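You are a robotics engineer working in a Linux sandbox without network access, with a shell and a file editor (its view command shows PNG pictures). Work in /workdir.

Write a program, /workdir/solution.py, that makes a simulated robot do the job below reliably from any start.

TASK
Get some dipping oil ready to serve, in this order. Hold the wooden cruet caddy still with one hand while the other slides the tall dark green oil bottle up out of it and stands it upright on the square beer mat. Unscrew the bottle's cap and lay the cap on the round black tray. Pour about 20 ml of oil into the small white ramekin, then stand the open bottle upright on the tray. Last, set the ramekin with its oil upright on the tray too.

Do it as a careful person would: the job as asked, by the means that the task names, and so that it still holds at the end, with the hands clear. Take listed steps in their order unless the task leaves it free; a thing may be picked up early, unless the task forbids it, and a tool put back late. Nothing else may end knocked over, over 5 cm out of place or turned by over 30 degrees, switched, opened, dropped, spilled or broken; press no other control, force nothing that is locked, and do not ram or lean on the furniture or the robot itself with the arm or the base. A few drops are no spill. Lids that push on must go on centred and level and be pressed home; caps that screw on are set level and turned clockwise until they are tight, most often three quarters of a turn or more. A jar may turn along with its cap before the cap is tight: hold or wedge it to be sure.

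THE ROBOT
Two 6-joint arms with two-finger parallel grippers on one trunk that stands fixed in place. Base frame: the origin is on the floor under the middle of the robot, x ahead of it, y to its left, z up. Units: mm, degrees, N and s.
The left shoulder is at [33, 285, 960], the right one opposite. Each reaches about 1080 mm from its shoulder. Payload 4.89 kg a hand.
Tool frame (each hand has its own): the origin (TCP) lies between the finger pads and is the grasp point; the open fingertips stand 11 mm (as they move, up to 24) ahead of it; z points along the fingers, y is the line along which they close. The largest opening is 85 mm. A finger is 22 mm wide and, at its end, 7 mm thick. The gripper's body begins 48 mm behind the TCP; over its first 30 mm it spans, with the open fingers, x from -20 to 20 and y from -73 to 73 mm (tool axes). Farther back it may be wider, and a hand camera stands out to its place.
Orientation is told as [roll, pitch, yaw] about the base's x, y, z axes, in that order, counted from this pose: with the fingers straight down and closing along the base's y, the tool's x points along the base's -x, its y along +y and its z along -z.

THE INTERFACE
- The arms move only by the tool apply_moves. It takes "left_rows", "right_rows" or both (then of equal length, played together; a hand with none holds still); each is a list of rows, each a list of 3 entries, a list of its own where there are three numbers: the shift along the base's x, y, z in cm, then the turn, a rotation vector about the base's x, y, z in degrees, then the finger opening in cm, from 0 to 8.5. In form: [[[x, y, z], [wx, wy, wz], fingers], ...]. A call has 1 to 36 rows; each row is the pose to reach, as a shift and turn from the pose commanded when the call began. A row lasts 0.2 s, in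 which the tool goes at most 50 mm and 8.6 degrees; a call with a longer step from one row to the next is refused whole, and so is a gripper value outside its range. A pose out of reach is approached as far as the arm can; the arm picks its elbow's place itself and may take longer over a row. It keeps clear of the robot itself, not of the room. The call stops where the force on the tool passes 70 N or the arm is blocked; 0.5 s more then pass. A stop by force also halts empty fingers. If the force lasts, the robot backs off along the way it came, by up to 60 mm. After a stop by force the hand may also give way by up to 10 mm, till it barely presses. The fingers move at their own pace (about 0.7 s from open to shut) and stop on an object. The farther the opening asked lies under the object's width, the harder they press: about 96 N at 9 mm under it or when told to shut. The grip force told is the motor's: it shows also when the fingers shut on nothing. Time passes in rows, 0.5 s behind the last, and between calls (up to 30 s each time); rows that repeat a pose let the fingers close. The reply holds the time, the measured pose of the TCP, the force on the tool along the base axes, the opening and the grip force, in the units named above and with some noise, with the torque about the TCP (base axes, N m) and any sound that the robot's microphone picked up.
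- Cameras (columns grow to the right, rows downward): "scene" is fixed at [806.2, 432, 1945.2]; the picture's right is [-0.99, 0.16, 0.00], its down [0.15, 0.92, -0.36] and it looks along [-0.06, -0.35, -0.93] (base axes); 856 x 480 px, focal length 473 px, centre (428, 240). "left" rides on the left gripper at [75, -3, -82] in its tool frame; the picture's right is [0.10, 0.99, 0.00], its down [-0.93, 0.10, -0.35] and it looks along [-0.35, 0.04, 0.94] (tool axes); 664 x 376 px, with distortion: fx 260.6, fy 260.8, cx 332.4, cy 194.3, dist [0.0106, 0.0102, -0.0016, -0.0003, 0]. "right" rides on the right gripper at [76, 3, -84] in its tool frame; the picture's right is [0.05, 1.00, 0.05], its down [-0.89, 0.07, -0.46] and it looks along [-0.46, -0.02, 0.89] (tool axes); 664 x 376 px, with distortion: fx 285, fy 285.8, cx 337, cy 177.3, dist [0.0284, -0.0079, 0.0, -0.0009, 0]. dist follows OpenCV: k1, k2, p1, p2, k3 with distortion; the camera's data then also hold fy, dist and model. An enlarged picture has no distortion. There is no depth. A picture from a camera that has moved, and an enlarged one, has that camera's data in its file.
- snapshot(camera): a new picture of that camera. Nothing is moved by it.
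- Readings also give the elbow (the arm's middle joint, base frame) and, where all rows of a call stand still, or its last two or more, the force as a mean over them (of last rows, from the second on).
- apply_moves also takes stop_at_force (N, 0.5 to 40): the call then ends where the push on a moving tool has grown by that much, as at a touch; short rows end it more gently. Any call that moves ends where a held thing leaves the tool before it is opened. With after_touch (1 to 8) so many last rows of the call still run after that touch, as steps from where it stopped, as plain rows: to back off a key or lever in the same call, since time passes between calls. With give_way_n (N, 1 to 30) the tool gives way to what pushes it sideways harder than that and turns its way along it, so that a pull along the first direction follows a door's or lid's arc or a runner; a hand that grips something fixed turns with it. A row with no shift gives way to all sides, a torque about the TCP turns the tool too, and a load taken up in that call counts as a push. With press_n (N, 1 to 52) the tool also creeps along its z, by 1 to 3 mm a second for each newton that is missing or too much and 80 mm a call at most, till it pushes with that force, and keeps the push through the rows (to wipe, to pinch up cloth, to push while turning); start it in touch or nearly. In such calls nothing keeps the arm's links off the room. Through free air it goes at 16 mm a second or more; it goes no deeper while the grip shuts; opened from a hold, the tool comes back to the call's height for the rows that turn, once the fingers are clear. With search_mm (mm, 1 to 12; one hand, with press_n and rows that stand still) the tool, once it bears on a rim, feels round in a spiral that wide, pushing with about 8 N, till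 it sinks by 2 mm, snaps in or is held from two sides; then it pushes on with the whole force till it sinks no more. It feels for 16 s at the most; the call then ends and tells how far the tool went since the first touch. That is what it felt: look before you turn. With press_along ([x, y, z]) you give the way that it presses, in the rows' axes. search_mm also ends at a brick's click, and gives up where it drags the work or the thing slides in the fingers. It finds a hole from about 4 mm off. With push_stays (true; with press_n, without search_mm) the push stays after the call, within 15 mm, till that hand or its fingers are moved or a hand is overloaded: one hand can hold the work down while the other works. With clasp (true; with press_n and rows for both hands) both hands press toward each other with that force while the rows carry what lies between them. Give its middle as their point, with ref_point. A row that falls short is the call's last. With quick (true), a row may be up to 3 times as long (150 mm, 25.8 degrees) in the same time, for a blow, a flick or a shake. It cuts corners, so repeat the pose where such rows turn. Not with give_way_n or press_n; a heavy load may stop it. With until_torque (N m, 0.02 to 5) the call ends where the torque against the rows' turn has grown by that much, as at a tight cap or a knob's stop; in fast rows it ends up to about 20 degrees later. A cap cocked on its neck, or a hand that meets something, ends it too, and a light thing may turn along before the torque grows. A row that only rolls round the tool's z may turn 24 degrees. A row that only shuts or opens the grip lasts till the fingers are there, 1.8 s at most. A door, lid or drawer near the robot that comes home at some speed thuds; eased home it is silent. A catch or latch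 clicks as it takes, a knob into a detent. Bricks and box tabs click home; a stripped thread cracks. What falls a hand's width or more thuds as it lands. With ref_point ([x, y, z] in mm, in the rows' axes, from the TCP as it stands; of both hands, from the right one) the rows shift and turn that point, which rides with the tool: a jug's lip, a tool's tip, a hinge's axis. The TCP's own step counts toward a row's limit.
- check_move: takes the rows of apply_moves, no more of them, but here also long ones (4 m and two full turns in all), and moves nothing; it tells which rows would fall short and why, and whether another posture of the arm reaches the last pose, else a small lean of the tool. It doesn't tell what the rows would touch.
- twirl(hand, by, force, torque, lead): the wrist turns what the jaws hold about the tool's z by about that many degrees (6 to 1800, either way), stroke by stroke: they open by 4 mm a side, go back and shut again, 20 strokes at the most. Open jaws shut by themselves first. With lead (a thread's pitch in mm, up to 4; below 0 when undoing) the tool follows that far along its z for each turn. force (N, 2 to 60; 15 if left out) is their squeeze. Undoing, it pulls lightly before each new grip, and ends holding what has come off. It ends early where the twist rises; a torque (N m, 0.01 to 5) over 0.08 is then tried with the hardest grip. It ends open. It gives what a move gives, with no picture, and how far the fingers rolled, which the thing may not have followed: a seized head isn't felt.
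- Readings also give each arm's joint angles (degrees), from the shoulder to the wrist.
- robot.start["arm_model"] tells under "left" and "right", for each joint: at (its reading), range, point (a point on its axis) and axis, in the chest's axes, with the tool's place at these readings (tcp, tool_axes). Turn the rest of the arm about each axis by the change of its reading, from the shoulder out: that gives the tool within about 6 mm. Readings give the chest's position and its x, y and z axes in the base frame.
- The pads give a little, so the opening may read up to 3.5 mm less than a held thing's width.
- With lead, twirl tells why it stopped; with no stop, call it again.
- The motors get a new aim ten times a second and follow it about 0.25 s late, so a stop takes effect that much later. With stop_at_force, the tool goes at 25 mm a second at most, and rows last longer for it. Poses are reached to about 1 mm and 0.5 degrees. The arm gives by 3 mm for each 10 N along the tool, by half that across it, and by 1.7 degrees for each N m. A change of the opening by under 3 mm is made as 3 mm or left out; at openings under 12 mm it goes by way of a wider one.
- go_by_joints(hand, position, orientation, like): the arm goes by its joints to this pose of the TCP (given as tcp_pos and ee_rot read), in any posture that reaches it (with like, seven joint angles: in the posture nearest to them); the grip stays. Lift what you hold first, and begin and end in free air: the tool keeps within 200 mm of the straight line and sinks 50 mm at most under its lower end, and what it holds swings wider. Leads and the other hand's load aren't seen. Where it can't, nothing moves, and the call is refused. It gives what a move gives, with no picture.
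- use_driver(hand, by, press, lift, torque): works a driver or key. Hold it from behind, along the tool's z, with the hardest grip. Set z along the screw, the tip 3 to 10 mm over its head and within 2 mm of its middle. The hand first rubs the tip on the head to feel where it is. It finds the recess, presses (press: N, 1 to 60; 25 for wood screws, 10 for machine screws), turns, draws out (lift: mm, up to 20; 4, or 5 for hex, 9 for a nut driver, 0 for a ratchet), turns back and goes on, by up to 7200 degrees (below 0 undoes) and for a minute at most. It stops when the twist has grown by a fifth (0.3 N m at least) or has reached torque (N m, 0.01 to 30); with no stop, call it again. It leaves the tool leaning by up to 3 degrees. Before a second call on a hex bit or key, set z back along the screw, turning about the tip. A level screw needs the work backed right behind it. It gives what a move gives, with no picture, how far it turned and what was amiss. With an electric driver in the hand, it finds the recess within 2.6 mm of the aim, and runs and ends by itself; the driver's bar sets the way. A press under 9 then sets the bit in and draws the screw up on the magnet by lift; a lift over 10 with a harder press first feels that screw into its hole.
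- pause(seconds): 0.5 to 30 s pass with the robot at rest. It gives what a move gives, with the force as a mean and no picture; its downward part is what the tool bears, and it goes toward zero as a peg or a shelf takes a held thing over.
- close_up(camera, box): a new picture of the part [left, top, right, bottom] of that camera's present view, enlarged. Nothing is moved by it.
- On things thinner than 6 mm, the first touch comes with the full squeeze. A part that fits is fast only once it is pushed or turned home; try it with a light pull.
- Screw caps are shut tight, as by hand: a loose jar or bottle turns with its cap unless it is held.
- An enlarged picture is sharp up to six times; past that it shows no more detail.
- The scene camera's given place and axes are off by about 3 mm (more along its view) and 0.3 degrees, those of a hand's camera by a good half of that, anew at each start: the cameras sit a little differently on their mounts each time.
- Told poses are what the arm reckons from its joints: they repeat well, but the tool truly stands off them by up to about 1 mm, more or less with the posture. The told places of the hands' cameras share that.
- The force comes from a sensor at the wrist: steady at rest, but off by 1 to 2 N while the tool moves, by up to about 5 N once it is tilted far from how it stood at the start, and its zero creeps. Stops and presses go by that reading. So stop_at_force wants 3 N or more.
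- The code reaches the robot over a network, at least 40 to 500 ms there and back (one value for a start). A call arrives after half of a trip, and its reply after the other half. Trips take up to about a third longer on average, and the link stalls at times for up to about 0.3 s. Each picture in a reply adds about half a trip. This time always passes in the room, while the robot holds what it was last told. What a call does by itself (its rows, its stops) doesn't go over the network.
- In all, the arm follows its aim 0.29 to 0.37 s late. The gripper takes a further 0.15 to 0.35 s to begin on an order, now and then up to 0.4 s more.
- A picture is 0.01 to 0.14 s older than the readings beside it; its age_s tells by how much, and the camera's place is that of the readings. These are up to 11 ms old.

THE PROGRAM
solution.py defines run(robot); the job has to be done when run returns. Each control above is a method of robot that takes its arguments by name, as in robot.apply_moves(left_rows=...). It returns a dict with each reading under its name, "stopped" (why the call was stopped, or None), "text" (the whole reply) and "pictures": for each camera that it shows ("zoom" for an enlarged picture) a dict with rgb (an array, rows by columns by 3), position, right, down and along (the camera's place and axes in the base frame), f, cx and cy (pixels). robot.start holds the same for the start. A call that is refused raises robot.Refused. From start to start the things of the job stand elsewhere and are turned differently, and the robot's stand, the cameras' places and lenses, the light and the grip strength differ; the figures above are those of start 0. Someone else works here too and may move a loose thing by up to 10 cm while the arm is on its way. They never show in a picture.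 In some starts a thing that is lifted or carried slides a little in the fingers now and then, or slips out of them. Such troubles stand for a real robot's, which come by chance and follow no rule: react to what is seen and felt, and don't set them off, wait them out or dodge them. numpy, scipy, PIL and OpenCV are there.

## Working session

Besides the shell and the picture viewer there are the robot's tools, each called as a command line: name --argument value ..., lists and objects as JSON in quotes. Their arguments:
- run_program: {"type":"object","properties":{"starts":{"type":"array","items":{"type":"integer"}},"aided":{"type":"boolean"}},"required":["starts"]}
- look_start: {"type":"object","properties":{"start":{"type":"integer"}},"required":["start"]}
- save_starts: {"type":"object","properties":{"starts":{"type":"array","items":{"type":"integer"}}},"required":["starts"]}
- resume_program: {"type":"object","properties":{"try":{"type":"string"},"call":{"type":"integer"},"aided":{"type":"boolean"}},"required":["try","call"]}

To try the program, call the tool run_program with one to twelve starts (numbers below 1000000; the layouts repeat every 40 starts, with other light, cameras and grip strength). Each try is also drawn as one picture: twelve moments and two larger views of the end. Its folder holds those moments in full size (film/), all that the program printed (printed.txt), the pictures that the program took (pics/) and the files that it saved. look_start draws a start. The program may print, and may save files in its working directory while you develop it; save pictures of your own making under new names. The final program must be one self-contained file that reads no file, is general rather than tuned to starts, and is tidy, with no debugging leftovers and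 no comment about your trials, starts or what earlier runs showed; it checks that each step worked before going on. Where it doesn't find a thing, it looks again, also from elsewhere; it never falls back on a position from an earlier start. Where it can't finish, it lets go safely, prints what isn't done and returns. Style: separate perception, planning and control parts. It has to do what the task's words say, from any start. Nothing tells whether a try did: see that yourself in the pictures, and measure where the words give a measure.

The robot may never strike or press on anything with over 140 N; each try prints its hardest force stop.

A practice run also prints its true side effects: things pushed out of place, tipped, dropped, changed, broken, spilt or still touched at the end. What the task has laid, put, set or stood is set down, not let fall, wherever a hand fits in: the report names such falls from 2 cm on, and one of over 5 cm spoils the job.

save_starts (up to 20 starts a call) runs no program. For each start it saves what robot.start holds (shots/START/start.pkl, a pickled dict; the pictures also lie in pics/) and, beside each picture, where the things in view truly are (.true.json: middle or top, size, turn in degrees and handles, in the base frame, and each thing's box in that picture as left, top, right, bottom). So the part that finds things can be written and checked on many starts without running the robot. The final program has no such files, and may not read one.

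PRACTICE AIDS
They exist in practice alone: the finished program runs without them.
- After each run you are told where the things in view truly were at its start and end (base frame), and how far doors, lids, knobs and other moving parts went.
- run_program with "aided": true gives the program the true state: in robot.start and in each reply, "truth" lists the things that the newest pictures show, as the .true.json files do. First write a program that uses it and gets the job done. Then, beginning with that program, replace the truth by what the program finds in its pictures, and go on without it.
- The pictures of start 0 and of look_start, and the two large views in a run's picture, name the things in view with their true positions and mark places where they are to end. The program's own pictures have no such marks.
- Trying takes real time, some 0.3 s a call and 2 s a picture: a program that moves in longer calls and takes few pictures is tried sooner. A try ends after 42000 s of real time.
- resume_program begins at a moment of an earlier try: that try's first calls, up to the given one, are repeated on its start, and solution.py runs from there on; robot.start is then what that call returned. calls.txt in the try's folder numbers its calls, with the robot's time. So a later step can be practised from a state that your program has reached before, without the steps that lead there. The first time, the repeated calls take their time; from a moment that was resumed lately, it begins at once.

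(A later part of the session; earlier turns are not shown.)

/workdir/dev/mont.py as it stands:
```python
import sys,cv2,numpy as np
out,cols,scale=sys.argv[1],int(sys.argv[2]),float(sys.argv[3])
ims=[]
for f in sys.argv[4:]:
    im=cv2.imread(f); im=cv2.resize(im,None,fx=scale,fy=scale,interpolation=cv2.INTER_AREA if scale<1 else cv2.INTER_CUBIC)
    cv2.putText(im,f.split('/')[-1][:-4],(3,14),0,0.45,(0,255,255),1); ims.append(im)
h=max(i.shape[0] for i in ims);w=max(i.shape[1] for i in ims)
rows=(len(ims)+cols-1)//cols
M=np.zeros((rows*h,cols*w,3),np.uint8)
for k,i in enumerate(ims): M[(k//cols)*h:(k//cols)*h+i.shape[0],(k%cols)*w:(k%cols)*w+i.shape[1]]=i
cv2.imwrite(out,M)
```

```bash
cd /workdir && cat dev/hook.py dev/mock.py dev/build.sh dev/mockall.sh dev/ed.py dev/oil.py dev/slides.py dev/picof.py dev/dump.py dev/t11.py; ls runs dev/cache
```

```text
# ---------------- DEV HOOK (not part of the final program)
import pickle, traceback
np.set_printoptions(linewidth=250, precision=1, suppress=True)
_N = {'caddy': 'cruet caddy', 'mat': 'beer mat', 'tray': 'round tray', 'ramekin': 'ramekin', 'bottle': 'tall oil bottle', 'cap': 'lid'}
_T, _S = {}, {'n': 0}
_print = print
def _log(*a):
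    with open('log.txt', 'a') as f: _print(*a, file=f)
def print(*a): _log('!!', *a); _print(f'#{_S["n"]}', *a)
def _mid(W, n): return transform(W.poses[n], np.array([[0, 0, {'bottle': 156.5, 'cap': 11, 'ramekin': 23, 'caddy': 192, 'tray': 11.5, 'mat': .8}[n]]]))[0]
def _err(W, n): return (_mid(W, n) - _T[_N[n]]['centre']) if _N[n] in _T and n in W.poses else ''
class _Spy:
    def __init__(s, r): s.r, s.start, s.Refused = r, r.start, r.Refused
    def __getattr__(s, k):
        def f(**a):
            r = getattr(s.r, k)(**a); _S['n'] += 1; W = _S['job'].world
            for o in r.get('truth') or []:
                p = _T.get(o['name']); _T[o['name']] = o
                n = next((n for n in _N if _N[n] == o['name']), None)
                if p and 'centre' in p and not any(W.holder(q) for q in W.parts(n)) and (norm(np.subtract(p['centre'], o['centre'])) > 9 or abs(p.get('tilt', 0) - o.get('tilt', 0)) > 4):
                    print('MOVED', o['name'], np.array(p['centre']), 'by', np.subtract(o['centre'], p['centre']), 'tilt', o.get('tilt'))
            return r
        return f
def _wrap(cls, name):
    def deco(g):
        f = getattr(cls, name); setattr(cls, name, lambda *a, **k: g(f, *a, **k))
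    return deco
@_wrap(Job, '__init__')
def _(f, self, robot): _S['job'] = self; f(self, robot)
@_wrap(Hands, 'call')
def _(f, self, control, **a):
    h = a.get('hand') or ('left' if 'left_rows' in a else 'right'); n = self.world.held.get(h, [None])[0]
    try: return f(self, control, **a)
    finally:
        r = self.reply; W = self.world
        extra = {k: v for k, v in r.items() if not k.startswith(('left_', 'right_', 'chest', 'time', 'text', 'truth', 'pict', 'stopped', 'left joints', 'right joints'))}
        e = _err(W, n) if n else ''
        _log(_S['n'], r['time_s'], h[0], [q.name for q in traceback.extract_stack() if q.name not in ('_', '<lambda>', 'play', 'follow', 'trace')][-1], len(a.get(h + '_rows', [])), np.array(r[h + '_tcp_pos']), 'F', np.array(r[h + '_force']), 'M', r[h + '_moment'], 'w', r[h + '_grip_width'], (r['stopped'] or '')[:110], extra or '',
              f'{n} off {e @ W.poses[n][:3, :3]} tilt {angle_between(W.poses[n][:3, 2], EZ):.1f}/{_T.get(_N[n], {}).get("tilt")}' if len(e) else '')
@_wrap(Eyes, 'sighting')
def _(f, self, name, camera, *a, **k):
    r = f(self, name, camera, *a, **k); _S.setdefault('s', []).append(f'{camera[0]}#{_S["n"]}:' + (f'{r.match:.2f}/{r.in_sight:.2f}' if r else 'NONE')); return r
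@_wrap(Eyes, 'locate')
def _(f, self, name, *a, **k):
    r = f(self, name, *a, **k); _log('  see', name, *_S.pop('s', []), len(r), self.world.position(name), 'err', _err(self.world, name), 'sd', np.sqrt(np.diag(self.doubts.get(name, ANYWHERE)))); return r
@_wrap(OilGauge, 'read')
def _(f, self):
    r = f(self); _log(f'  oil #{_S["n"]} {r:.1f}'); return r
@_wrap(Job, 'survey')
def _(f, self):
    f(self); W = self.world; _log('table', W.table_z, 'scene err', self.eyes.scene_error, 'clutter', len(W.clutter), 'tray', 350 * norm(W.poses['tray'][:3, 0]), _T.get('round tray', {}).get('size'), *[f'{n} {_err(W, n)}' for n in W.poses]); np.save('clutter.npy', W.clutter)
    if _SURVEY_ONLY: raise StopIteration
@_wrap(Job, 'attempt')
def _(f, self, what, step):
    _log('==', what); return f(self, what, step)
_run = run
_SURVEY_ONLY = False
def run(robot):
    try: _run(_Spy(robot))
    except StopIteration: pass
"""Kinematic mock of the whole job on saved layouts: python dev/mock.py [-p seed] starts"""
import sys,time,traceback;sys.path.insert(0,'/workdir/dev')
from common import *
import sol as S
from scipy.spatial.transform import Rotation as Rot
S.time.sleep=lambda t:None
class Robot:
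    class Refused(Exception):pass
    def __init__(s,d):
        s.start=d;s.P={h:S.tool_pose(d,h) for h in S.HANDS};s.w={h:85. for h in S.HANDS};s.t=0;s.block={h:0 for h in S.HANDS};s.minclear=99;s.maxz=0
    def reply(s):
        r={'stopped':None,'time_s':s.t,'text':''}
        for h in S.HANDS:
            r[h+'_tcp_pos']=S.origin(s.P[h]);r[h+'_ee_rot']=Rot.from_matrix((s.P[h]@S.FINGERS_DOWN)[:3,:3]).as_euler('xyz',degrees=True);r[h+'_grip_width']=s.w[h];r[h+'_force']=[0,0,0];r[h+'_moment']=[0,0,0]
        return r
    def apply_moves(s,left_rows=None,right_rows=None,**k):
        h='left' if left_rows else 'right';rows=left_rows or right_rows;P0=s.P[h];assert len(rows)<=36
        for d,w,g in rows:
            P=S.frame(S.origin(P0)+10*np.array(d),Rot.from_rotvec(w,degrees=True).as_matrix()@P0[:3,:3]);tb=S.turn_between(s.P[h],P)
            assert S.norm(S.origin(P)-S.origin(s.P[h]))<50 and (S.norm(tb)<8.6 or abs(tb@P[:3,2])>.999*S.norm(tb) and S.norm(tb)<24),(d,w,tb)
            s.P[h]=P;s.w[h]=max(g*10,s.block[h])
        s.t+=.2*len(rows)+.8
        return s.reply()
    def pause(s,seconds): s.t+=seconds;return s.reply()
    def twirl(s,hand,**k):
        s.P[hand]=s.P[hand]@S.turn(S.EZ,-150);s.w[hand]=s.block[hand]=27.3;s.t+=20;return dict(s.reply(),stopped='it has come off its thread and is still held')
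def clutter(s,W):
    import os
    f=f'/workdir/dev/cache/clutter{s}.npy'
    if os.path.exists(f): return np.load(f)
    return S.NO_BALLS
def go(s,seed=None,verbose=False):
    d,T=load(s);R=Robot(d);log=LOG[0]=[];rng=np.random.default_rng(None if seed is None else seed*100+s)
    def survey(job):
        W=job.world;W.poses={n:tpose(S,T[NAMES[n]]) for n in NAMES};W.table_z=W.poses['caddy'][2,3]
        for n in('bottle','ramekin','tray'): W.poses[n]=S.frame(W.position(n))
        W.poses['tray']=S.nudge(W.poses['tray'],'s',[T['round tray']['size'][0]/3.5-100])
        four=('mat','tray','ramekin','caddy');W.table=S.table_points(np.vstack([W.footprint(n) for n in four]));W.middle=np.mean([W.position(n) for n in four],0)
        W.clutter=clutter(s,W)
        if seed is not None:
            for _ in range(200):
                n=four[rng.integers(4)];sh=S.heading(rng.uniform(0,360))*rng.uniform(40,100);fp=W.footprint(n)+sh;fp=S.resample(np.vstack([fp,fp[:1]]),10)[0]
                if all(S.outside_hull(W.footprint(o),fp).min()>10 for o in four if o!=n) and S.cKDTree(W.clutter[:,:2]).query(fp[:,:2])[0].min()>10 and fp[:,0].min()>W.table[:,0].min()-10 and (W.position(n)+sh)[0]<max(1030,W.position(n)[0]):
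                    W.set_pose(n,S.frame(sh)@W.poses[n]);log.append(f'[{n} {sh[0]:.0f},{sh[1]:.0f}]');break
        for h in S.HANDS: job.stand_back(h)
    S.Job.survey=survey;S.Eyes.locate=lambda *a,**k:[1]
    for nm in ('locate_cap','locate_load'): setattr(S.Eyes,nm,lambda *a,**k:True)
    class G:
        def __init__(s,e,c,*a): s.v=0;s.e=e;W=e.world;r=S.origin(W.tools[c]@W.arms[c].mount)-W.position('ramekin');log.append(f'watch({S.norm(r):.0f},{90-S.angle_between(r,S.EZ):.0f},{S.wrap(S.azimuth(r)-S.azimuth(W.position("bottle")-W.position("ramekin"))):.0f})')
        def read(s):
            if S.angle_between(s.e.world.poses['bottle'][:3,2],S.EZ)>90 or s.v: s.v+=3
            return s.v
    S.OilGauge=G
    def close_on(self,hand): grip=self.grips[hand];R.block[hand]=grip.width;orig['close_on'](self,hand);log.append(f'{hand[0].upper()}+{grip.thing[:3]}({self.world.arms[hand].leeway(self.world.arms[hand].posture(R.P[hand])[0]):.0f})')
    def lower(self,hand,drop): self.trace(hand,[S.slide(S.EZ,-drop)@R.P[hand]]);log.append(f'{hand[0].upper()}-({self.world.arms[hand].leeway(self.world.arms[hand].posture(R.P[hand])[0]):.0f})')
    def release(self,hand): R.block[hand]=0;orig['release'](self,hand)
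    def best(o,w):
        b=orig['best'](o,w)
        if w.startswith('draw'): log.append(f'm{b.merit:.0f} lean{S.angle_between((b.path[-1]@S.inverse(b.grip.pose))[:3,2],S.EZ):.0f}')
        if w.startswith('slide'): c=b.path[[0,-1]]@S.inverse(b.grip.pose);log.append(f'SLIDE({S.norm(S.origin(c[1]-c[0])):.0f},{S.turn_between(*c)[2]:.0f})')
        return b
    S.Hands.close=close_on;S.Hands.lower=lower;S.Hands.release=release;S.best=best
    S.print=lambda *a:log.append('\n     !!'+' '.join(a)) if not a[0].startswith('Done') else None
    t=time.time()
    try: S.run(R)
    except Exception: log.append(traceback.format_exc())
    print(f'{s:2d} cpu{time.time()-t:.0f} sim{R.t:.0f}',' '.join(log),flush=True)
np.set_printoptions(linewidth=250,precision=0,suppress=True)
_route=S.Router.find
def route(r):
    t=time.time();self=r.space
    try:
        w=_route(r);z=S.origin(w)[:,2]
        if self.hand in self.world.held and z.max()-max(z[0],z[-1])>60: LOG[0].append(f'HIGH{z.max()-max(z[0],z[-1]):.0f}/{len(w)}')
        return w
    finally:
        if time.time()-t>3:
            e=r.ends;print('   slow route %.1f'%(time.time()-t),self.hand,self.world.held.get(self.hand,[0])[0],S.origin(e).ravel(),S.azimuth(e[:,:3,2]),self.arm.posture(e)[0].ravel(),r.end_room,S.origin(self.world.tools[S.OTHER[self.hand]]),self.world.position('bottle'))
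S.Router.find=route;LOG=[0]
orig={'close_on':S.Hands.close,'release':S.Hands.release,'best':S.best}
if __name__=='__main__':
    a=sys.argv[1:];seed=None
    if a[0]=='-p': seed=int(a[1]);a=a[2:]
    S.ATTEMPTS=1
    for s in map(int,a): go(s,seed)
cd /workdir; cat parts/*.py > dev/sol.py
if [ "$1" = final ]; then cp dev/sol.py solution.py; else cat dev/sol.py dev/hook.py $@ > solution.py; fi
cd /workdir; export OMP_NUM_THREADS=1 OPENBLAS_NUM_THREADS=1
python dev/mock.py $@ $(seq 0 19) > /tmp/m1.txt & python dev/mock.py $@ $(seq 20 39) > /tmp/m2.txt; wait; cat /tmp/m1.txt /tmp/m2.txt | grep -v 'Not done'
import re
def sub(path, old, new, count=1):
    s=open(path).read()
    assert s.count(old)>=1, (path, old[:60])
    assert count!=1 or s.count(old)==1, ('many', old[:60])
    open(path,'w').write(s.replace(old,new))
def between(path, start, end, new):
    s=open(path).read();a=s.index(start);b=s.index(end,a) if end else len(s)
    open(path,'w').write(s[:a]+new+s[b:])
B,M,SEE,CL,EY,PL,CT,JB=['/workdir/parts/'+n+'.py' for n in('00_base','05_model','10_see','12_clutter','14_eyes','20_plan','30_control','40_job')]
import sys,re,glob
for d in sorted(glob.glob(f'/workdir/runs/{sys.argv[1]}*')):
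    try: L=open(d+'/log.txt').read().split('\n')
    except: continue
    T={int(l.split()[0]):float(l.split()[1]) for l in open(d+'/calls.txt')}
    out=[];t0=None
    for l in L:
        if ' lean ' in l: out.append('<'+re.search(r'tilt (\S+)/',l).group(1)+'>')
        m=re.match(r'  oil #(\d+) (\S+)',l)
        if m and float(m.group(2))>0:
            if t0 is None: t0=T.get(int(m.group(1)),0);out=out[-3:]+['#'+m.group(1)]
            out.append(f'{m.group(2)}@{T.get(int(m.group(1)),0)-t0:.1f}')
    if t0: print(d.split('/')[-1],*out)
import sys,re,glob,numpy as np
for d in sorted(glob.glob(f'/workdir/runs/{sys.argv[1]}*')):
    last={}
    for l in open(d+'/log.txt'):
        m=re.match(r'(\d+) (\S+) (\w) (\w+) (\d+) .* w (\S+) .*?(\w+) off \[(.*?)\] tilt (\S+)/(\S+)',l)
        k=re.match(r'(\d+) (\S+) (\w) ',l)
        if m:
            o=np.array(m[8].split(),float);dt=float(m[10])-float(m[9]) if m[10]!='None' else 0
            p=last.get(m[3])
            if p and (np.linalg.norm(o-p[0])>4 or abs(dt-p[1])>1.9 or abs(float(m[6])-p[2])>.6): print(d.split('/')[-1],m[1],m[2],m[3],m[4],m[5],m[7],'w',p[2],m[6],p[0],'->',o,f'dtilt {p[1]:.1f} -> {dt:.1f}')
            last[m[3]]=(o,dt,float(m[6]))
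        elif k: last.pop(k[3],None)
"""python dev/picof.py run call... -> picture paths of these calls"""
import sys,glob,os
def pics(run):
    calls=[l.split() for l in open(f'/workdir/runs/{run}/calls.txt')]
    ns=[int(c[0]) for c in calls if c[3] in('snapshot','close_up')]
    fs=sorted(f for f in glob.glob(f'/workdir/runs/{run}/pics/*.png') if not os.path.basename(f).startswith('000'))
    return dict(zip(ns,fs))
if __name__=='__main__':
    p=pics(sys.argv[1]);print(*[p[int(n)] for n in sys.argv[2:]])

def _dump(robot, r):
    h = min(HANDS, key=lambda h: r[h + '_grip_width'])
    def go(poses):
        nonlocal r
        here = tool_pose(r, h)
        rows = [[(s / 10).tolist(), w.tolist(), 0.0] for s, w in zip(origin(poses) - origin(here), turn_between(here, poses))]
        r = robot.apply_moves(**{h + '_rows': rows}); print(r['stopped'], r[h + '_tcp_pos'], r[h + '_ee_rot'], r[h + '_grip_width'])
    P = tool_pose(r, h); z = P[:3, 2]
    go(blend(P, frame((650, origin(P)[1], 1200), P[:3, :3]), np.linspace(0, 1, 21)[1:]))
    P = tool_pose(r, h); pitch = 90 - angle_between(z, -EZ)
    Q = frame((800, origin(P)[1], 1300), (turn(unit(np.cross(z, EZ)), pitch + 20) @ P)[:3, :3])
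    go(blend(P, Q, np.linspace(0, 1, 25)[1:]))
    go(tool_pose(r, h) @ turn(EZ, np.linspace(0, 170, 24)[1:]))
    robot.pause(seconds=10); robot.snapshot(camera=h)
def run(robot): _dump(robot, robot.start)
import sys;sys.path.insert(0,'/workdir/dev')
from common import *
from picof import pics
ims=[]
for run in sys.argv[1:]:
    f=[p for p in pics(run).values() if 'scene' in p][1];p=pic(f[:-4]);c=np.load(f'runs/{run}/clutter.npy');z=c[:,2].min()
    im=(255*(ortho(p,z,400,1400,-700,1000,3.4)/255)**.7).astype(np.uint8);H={}
    for x,y,h,_ in c: H[x,y]=max(H.get((x,y),0),h-z)
    for (x,y),h in H.items(): cv2.circle(im,(int((1000-y)/3.4),int((1400-x)/3.4)),1,(255,0,0) if h>250 else (255,160,0) if h>150 else (0,255,0) if h>80 else (0,160,255),-1)
    cv2.putText(im,run,(3,14),0,.5,(255,255,255));ims.append(im)
while len(ims)%3: ims.append(0*ims[0])
cv2.imwrite('/tmp/a.png',np.vstack([np.hstack(ims[i:i+3]) for i in range(0,len(ims),3)])[...,::-1])
dev/cache:
clutter0.npy
clutter11.npy
clutter13.npy
clutter14.npy
clutter22.npy
clutter24.npy
clutter29.npy
clutter3.npy
clutter33.npy
clutter36.npy
clutter38.npy
clutter4.npy
clutter6.npy
clutter7.npy
clutter9.npy

runs:
003_start0
004_start7
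005_start7
006_start7
007_start7
008_start7
009_start7
010_start0
010_start11
010_start13
010_start15
010_start18
010_start24
010_start34
010_start36
010_start38
010_start39
010_start4
010_start9
011_start0
011_start13
011_start38
011_start7
012_start13
013_start43
013_start44
013_start46
013_start49
013_start51
013_start54
013_start62
013_start64
013_start69
013_start7
013_start73
013_start76
```

```bash
cd /workdir && cat dev/common.py && ls shots/9 shots/9/pics && python dev/mont.py /tmp/a.png 2 1 shots/0/pics/000_scene.png shots/9/pics/000_scene.png shots/24/pics/000_scene.png shots/29/pics/000_scene.png && cat shots/9/pics/000_scene.true.json | head -c 3000
```

```text
import json,pickle,numpy as np,cv2
def load(s):
    d=pickle.load(open(f'/workdir/shots/{s}/start.pkl','rb'))
    T={}
    for c in ('left','right','scene'):
        for o in json.load(open(f'/workdir/shots/{s}/pics/000_{c}.true.json'))['things']: T[o['name']]=o
    return d,T
def proj(p,X):
    X=np.asarray(X,float)-p['position']
    z=X@p['along']; return np.stack([p['cx']+p['f']*(X@p['right'])/z,p['cy']+p.get('fy',p['f'])*(X@p['down'])/z],-1)
def ortho(p,z,x0=450,x1=1400,y0=-650,y1=950,res=4):
    xs=np.arange(x1,x0,-res);ys=np.arange(y1,y0,-res)
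    X,Y=np.meshgrid(xs,ys,indexing='ij')
    uv=proj(p,np.stack([X,Y,np.full(X.shape,z)],-1)).astype(np.float32)
    return cv2.remap(p['rgb'],uv[...,0],uv[...,1],cv2.INTER_LINEAR)
def projd(p,X):
    X=np.asarray(X,float)-np.asarray(p['position'])
    z=X@np.asarray(p['along']);x=X@np.asarray(p['right'])/z;y=X@np.asarray(p['down'])/z
    if 'dist' in p:
        k1,k2,p1,p2,k3=p['dist'];r2=x*x+y*y;g=1+k1*r2+k2*r2**2+k3*r2**3
        x,y=x*g+2*p1*x*y+p2*(r2+2*x*x),y*g+p1*(r2+2*y*y)+2*p2*x*y
    return np.stack([p['cx']+p['f']*x,p['cy']+p.get('fy',p['f'])*y],-1)
def pic(path):
    p={k:(np.array(v) if isinstance(v,list) else v) for k,v in json.load(open(path+'.json')).items()}
    p['rgb']=cv2.imread(path+'.png')[...,::-1].copy();return p
def plane(p,o,ex,ey,xr,yr,res=0.5,grid=20,gain=1.0):
    xs=np.arange(xr[0],xr[1],res);ys=np.arange(yr[1],yr[0],-res)
    X,Y=np.meshgrid(xs,ys)
    uv=projd(p,np.asarray(o)+X[...,None]*np.asarray(ex)+Y[...,None]*np.asarray(ey)).astype(np.float32)
    im=cv2.remap(p['rgb'],uv[...,0],uv[...,1],cv2.INTER_CUBIC)
    im=(255*(im/255.)**(1/gain)).astype(np.uint8)
    if grid:
        o2=im.copy()
        for x in range(int(np.ceil(xr[0]/grid))*grid,int(xr[1]),grid):
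            u=int((x-xr[0])/res);cv2.line(o2,(u,0),(u,9999),(0,255,255),1);cv2.putText(im,str(x),(u,10),0,0.35,(0,255,255),1)
        for y in range(int(np.ceil(yr[0]/grid))*grid,int(yr[1]),grid):
            v=int((yr[1]-y)/res);cv2.line(o2,(0,v),(9999,v),(0,255,255),1);cv2.putText(im,str(y),(0,v),0,0.35,(0,255,255),1)
        im=cv2.addWeighted(im,0.8,o2,0.2,0)
    return im
def save(n,ims):
    h=max(i.shape[0] for i in ims)
    cv2.imwrite(n,np.hstack([np.pad(i,((0,h-i.shape[0]),(0,0),(0,0))) for i in ims])[...,::-1])
NAMES={'caddy':'cruet caddy','mat':'beer mat','tray':'round tray','ramekin':'ramekin','bottle':'tall oil bottle'}
def tpose(S,o): return S.upright([*o['centre'][:2],o['foot_top_z'][0]],o['yaw'])
def draw(view,outline,pose,im=None,k=1):
    im=cv2.resize(view.rgb,None,fx=k,fy=k,interpolation=cv2.INTER_CUBIC) if im is None else im
    _,uv,n,sh=outline.seen(view,pose)
    for a,b in zip((uv[sh]+.5)*k-.5,n[sh]): cv2.line(im,tuple(a.round().astype(int)),tuple((a+3*b).round().astype(int)),(0,255,0),1)
    return im
shots/9:
pics
start.pkl

shots/9/pics:
000_left.json
000_left.png
000_left.true.json
000_right.json
000_right.png
000_right.true.json
000_scene.json
000_scene.png
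000_scene.true.json
{"time_s": 0.0, "things": [{"name": "cruet caddy", "centre": [846.0, 193.0, 940.0], "size": [160.0, 171.0, 385.0], "yaw": 35.0, "tilt": 0, "foot_top_z": [747.0, 1132.0], "box": [453, 198, 514, 276]}, {"name": "tall oil bottle", "centre": [815.0, 160.0, 911.0], "size": [54.0, 54.0, 313.0], "yaw": 119.0, "tilt": 0, "foot_top_z": [755.0, 1068.0], "box": [461, 223, 484, 252]}, {"name": "beer mat", "centre": [674.0, 312.0, 748.0], "size": [100.0, 100.0, 2.0], "yaw": -174.0, "tilt": 0, "foot_top_z": [747.0, 749.0], "box": [456, 172, 494, 207]}, {"name": "round tray", "centre": [961.0, -175.0, 759.0], "size": [334.0, 334.0, 24.0], "yaw": 3.0, "tilt": 0, "foot_top_z": [747.0, 770.0], "box": [368, 291, 471, 398]}, {"name": "ramekin", "centre": [1118.0, 301.0, 770.0], "size": [90.0, 88.0, 46.0], "yaw": 22.0, "tilt": 0, "foot_top_z": [747.0, 793.0], "box": [546, 272, 577, 300]}, {"name": "lid", "centre": [815.0, 160.0, 1060.0], "size": [28.0, 28.0, 22.0], "yaw": 119.0, "tilt": 0, "foot_top_z": [1049.0, 1071.0], "box": [474, 215, 486, 227]}, {"name": "menu left panel", "centre": [576.0, 87.0, 893.0], "moves": "turns", "axis": [0.0, 0.0, -1.0], "pivot": [588.0, 37.0, 747.0], "now": 41.0, "shut_open": [172.0, 0.0], "box": [392, 162, 418, 218]}]}
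```

View /tmp/a.png

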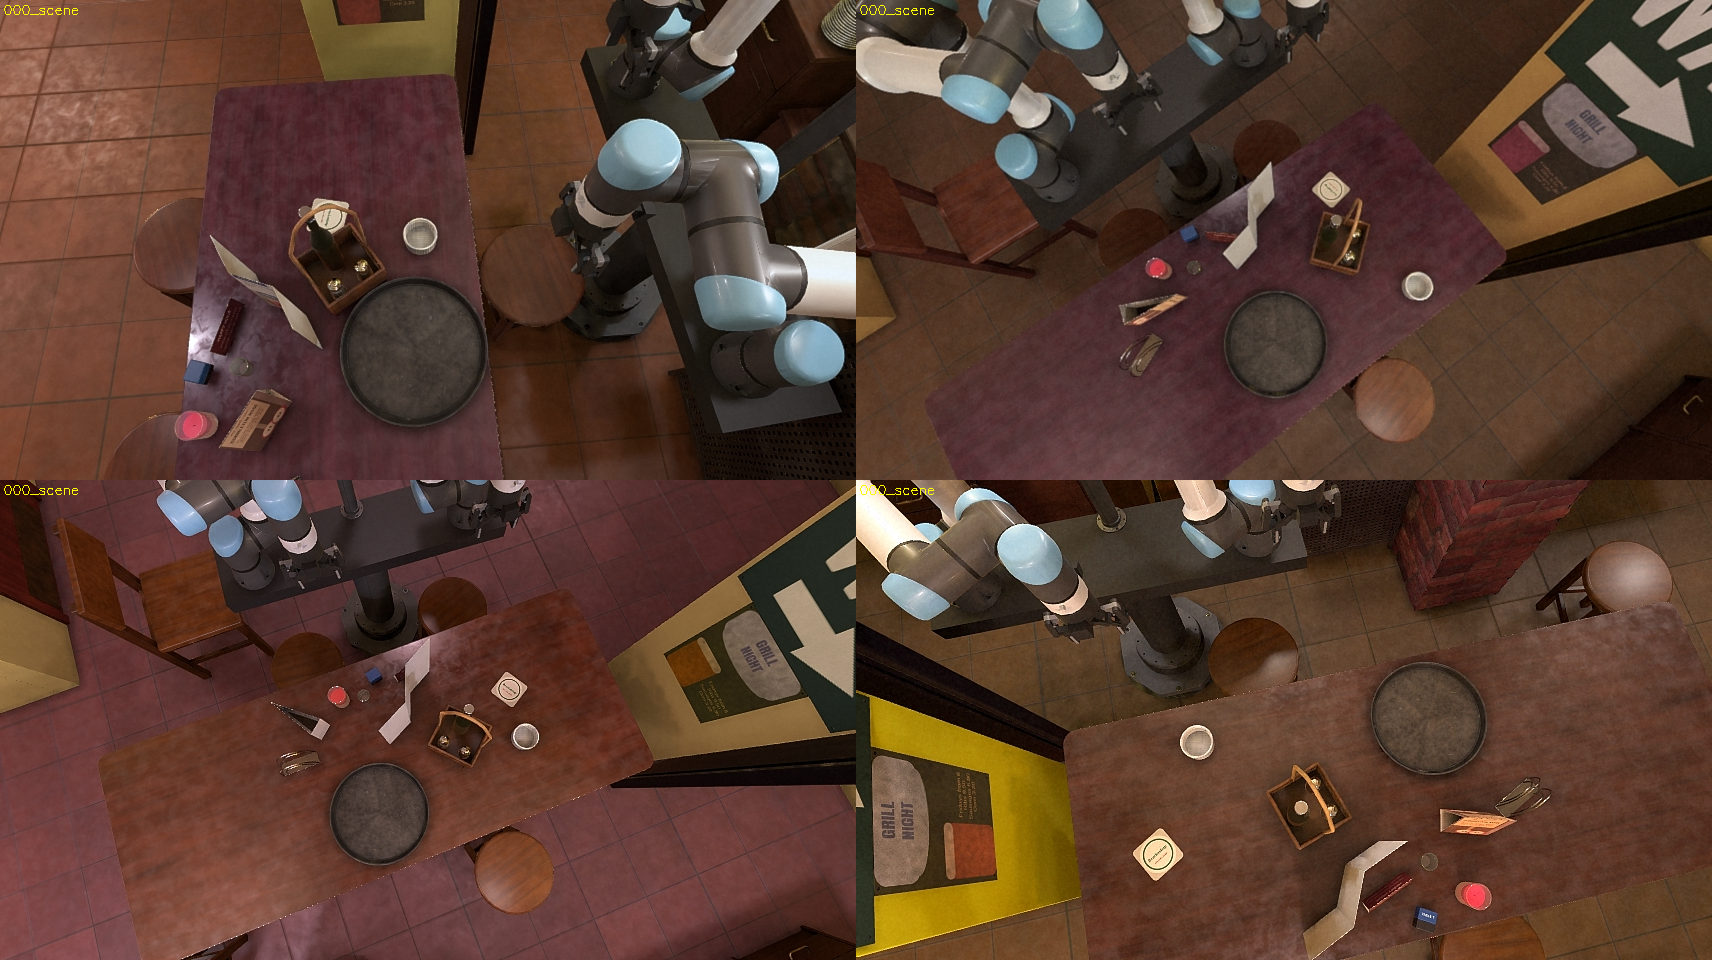

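```bash
cd /workdir && python dev/oil.py 013 | cut -c1-420; python dev/slides.py 013 | cut -c1-220
```

```text
013_start43 <88.9> <90.0> <90.2> #126 0.1@0.0 <90.5> 7.1@2.5 8.6@3.3 10.1@4.1 11.3@4.9 14.1@5.7 14.2@6.5 14.4@7.2 <91.4> 24.3@10.1 <83.8> 28.7@13.4 <39.9>
013_start44 <89.7> <90.0> <90.7> #150 5.9@0.0 14.1@1.0 <83.4> 10.4@4.7 <90.7> 34.5@8.1 <83.2> 57.7@11.8 <40.0>
013_start46 <89.7> <90.2> <90.8> #130 0.2@0.0 <91.2> 2.0@2.2 2.3@2.9 6.8@3.5 7.5@4.2 7.9@4.8 8.0@5.4 <91.9> 14.9@8.0 19.3@8.7 <84.3> 22.0@11.7 <40.0>
013_start51 <89.9> <90.6> <91.3> #129 0.6@0.0 3.9@0.8 6.3@1.6 9.4@2.4 10.1@3.2 9.7@4.0 <92.0> 15.2@6.8 20.0@7.6 <84.3> 22.0@11.3 <40.1>
013_start54 <90.5> <90.8> <91.3> #127 4.7@0.0 8.2@0.8 12.0@1.6 14.2@2.5 9.2@3.3 <91.8> 18.5@6.2 17.4@7.0 21.1@7.8 <84.2> 25.7@11.2 <40.2>
013_start62 <89.6> <90.3> <90.7> #149 2.7@0.0 6.8@0.7 10.4@1.4 9.7@2.1 10.8@2.8 <91.3> 18.8@5.5 18.1@6.2 22.8@6.9 <83.7> 28.9@10.0 <40.1>
013_start69 <89.8> <90.0> <90.9> #160 0.4@0.0 1.3@0.5 3.3@1.1 4.8@1.6 6.4@2.2 7.3@2.7 8.2@3.3 8.4@3.8 8.4@4.4 <90.9> 11.8@6.8 13.0@7.4 13.1@8.0 12.9@8.5 <91.9> 16.5@11.0 18.9@11.5 <84.7> 22.7@14.4 <40.0>
013_start7 <90.6> <91.2> <92.1> #132 1.2@0.0 5.6@1.0 7.3@2.0 11.5@3.1 8.5@4.1 11.3@5.1 <92.5> 19.8@8.4 <84.6> 24.4@12.4 <40.3>
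013_start73 <90.4> <90.4> <91.5> #153 5.1@0.0 12.6@1.1 <83.8> 11.4@4.9 <91.4> 15.3@8.4 15.8@9.5 17.7@10.7 <83.7> 22.9@14.5 <40.1>
013_start76 <90.4> <91.6> <91.7> #149 0.7@0.0 0.7@0.6 2.2@1.1 3.3@1.6 4.5@2.2 2.2@2.7 <92.4> 14.6@5.1 13.0@5.7 14.0@6.2 13.3@6.7 <92.8> 19.8@9.2 <85.4> 24.5@12.4 <39.9>
013_start43 34 60.5 l travel 34 bottle w 22.0 21.2 [-0.7  0.2  1.2] -> [-0.2 -0.6  2.2] dtilt -0.1 -> -0.1
013_start44 152 292.9 r lean 11 bottle w 52.0 52.0 [ 0.5 -0.2  3.8] -> [-4.4  0.4  3.5] dtilt 0.3 -> 2.6
013_start44 161 316.4 r travel 25 bottle w 52.0 52.0 [-4.   0.5  6.6] -> [-4.1  0.3 12.1] dtilt 2.0 -> 2.5
013_start44 184 360.5 l travel 33 ramekin w 7.6 6.8 [-0.8  1.3  2. ] -> [-1.8  1.4  2.8] dtilt 0.6 -> 2.8
013_start54 36 62.4 r lower 25 bottle w 21.8 21.1 [-0.4 -0.2  2.1] -> [-0.6  0.6  4.6] dtilt -0.1 -> -0.1
013_start54 76 168.7 r travel 30 bottle w 52.5 51.8 [1.2 0.4 3.3] -> [ 2.   0.4 10.2] dtilt -0.2 -> -0.7
013_start54 141 267.2 r travel 36 bottle w 51.8 51.8 [ 2.   0.3 12.9] -> [ 1.5 -0.4 12.4] dtilt -0.2 -> 2.8
013_start69 66 137.3 l travel 28 caddy w 8.4 7.9 [-37.2  23.7  -8.1] -> [  2.4  42.9 -39.1] dtilt 3.0 -> 17.0
013_start69 67 138.9 l travel 2 caddy w 7.9 7.9 [  2.4  42.9 -39.1] -> [  4.3  46.  -46.1] dtilt 17.0 -> 17.0
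013_start69 68 140.6 l set_fingers 2 caddy w 7.9 27.1 [  4.3  46.  -46.1] -> [-0.1 89.4 -4.1] dtilt 17.0 -> 0.0
013_start69 214 391.5 l travel 36 ramekin w 7.2 6.8 [-1.1 -1.7  3.3] -> [-3.4 -1.9  4.5] dtilt 2.6 -> 5.7
013_start69 215 394.6 l travel 12 ramekin w 6.8 6.5 [-3.4 -1.9  4.5] -> [-4.  -2.3  4.7] dtilt 5.7 -> 7.8
013_start7 59 135.8 l unscrew_cap 12 cap w 27.3 26.7 [-1.1 -1.  -0.1] -> [-0.7  0.3 -2.1] dtilt -0.3 -> 0.7
013_start7 145 280.8 r travel 25 bottle w 53.7 53.1 [ 2.8 -0.1  2.2] -> [ 1.8 -1.1  2.3] dtilt -0.3 -> 0.5
013_start7 166 324.1 l travel 30 ramekin w 7.2 6.3 [-1.4  2.7  3.7] -> [-2.8  2.   5.6] dtilt 1.2 -> 5.7
013_start73 45 95.7 r travel 17 bottle w 21.1 21.1 [-3.3 -0.2 13.2] -> [-1.4  0.3 16.5] dtilt -4.0 -> 3.6
013_start73 79 171.1 r travel 31 bottle w 51.5 51.5 [7.6 0.3 2.3] -> [ 9.2  0.4 12.3] dtilt -0.1 -> 0.6
013_start73 166 354.2 r travel 21 bottle w 51.5 51.5 [ 9.6 -0.2 14.9] -> [ 9.2  0.2 21.3] dtilt -2.1 -> 5.8
013_start76 200 342.8 l travel 36 ramekin w 7.2 7.2 [ 0.4 -1.4  0.2] -> [-1.2 -2.9  1. ] dtilt 1.6 -> 3.6
```

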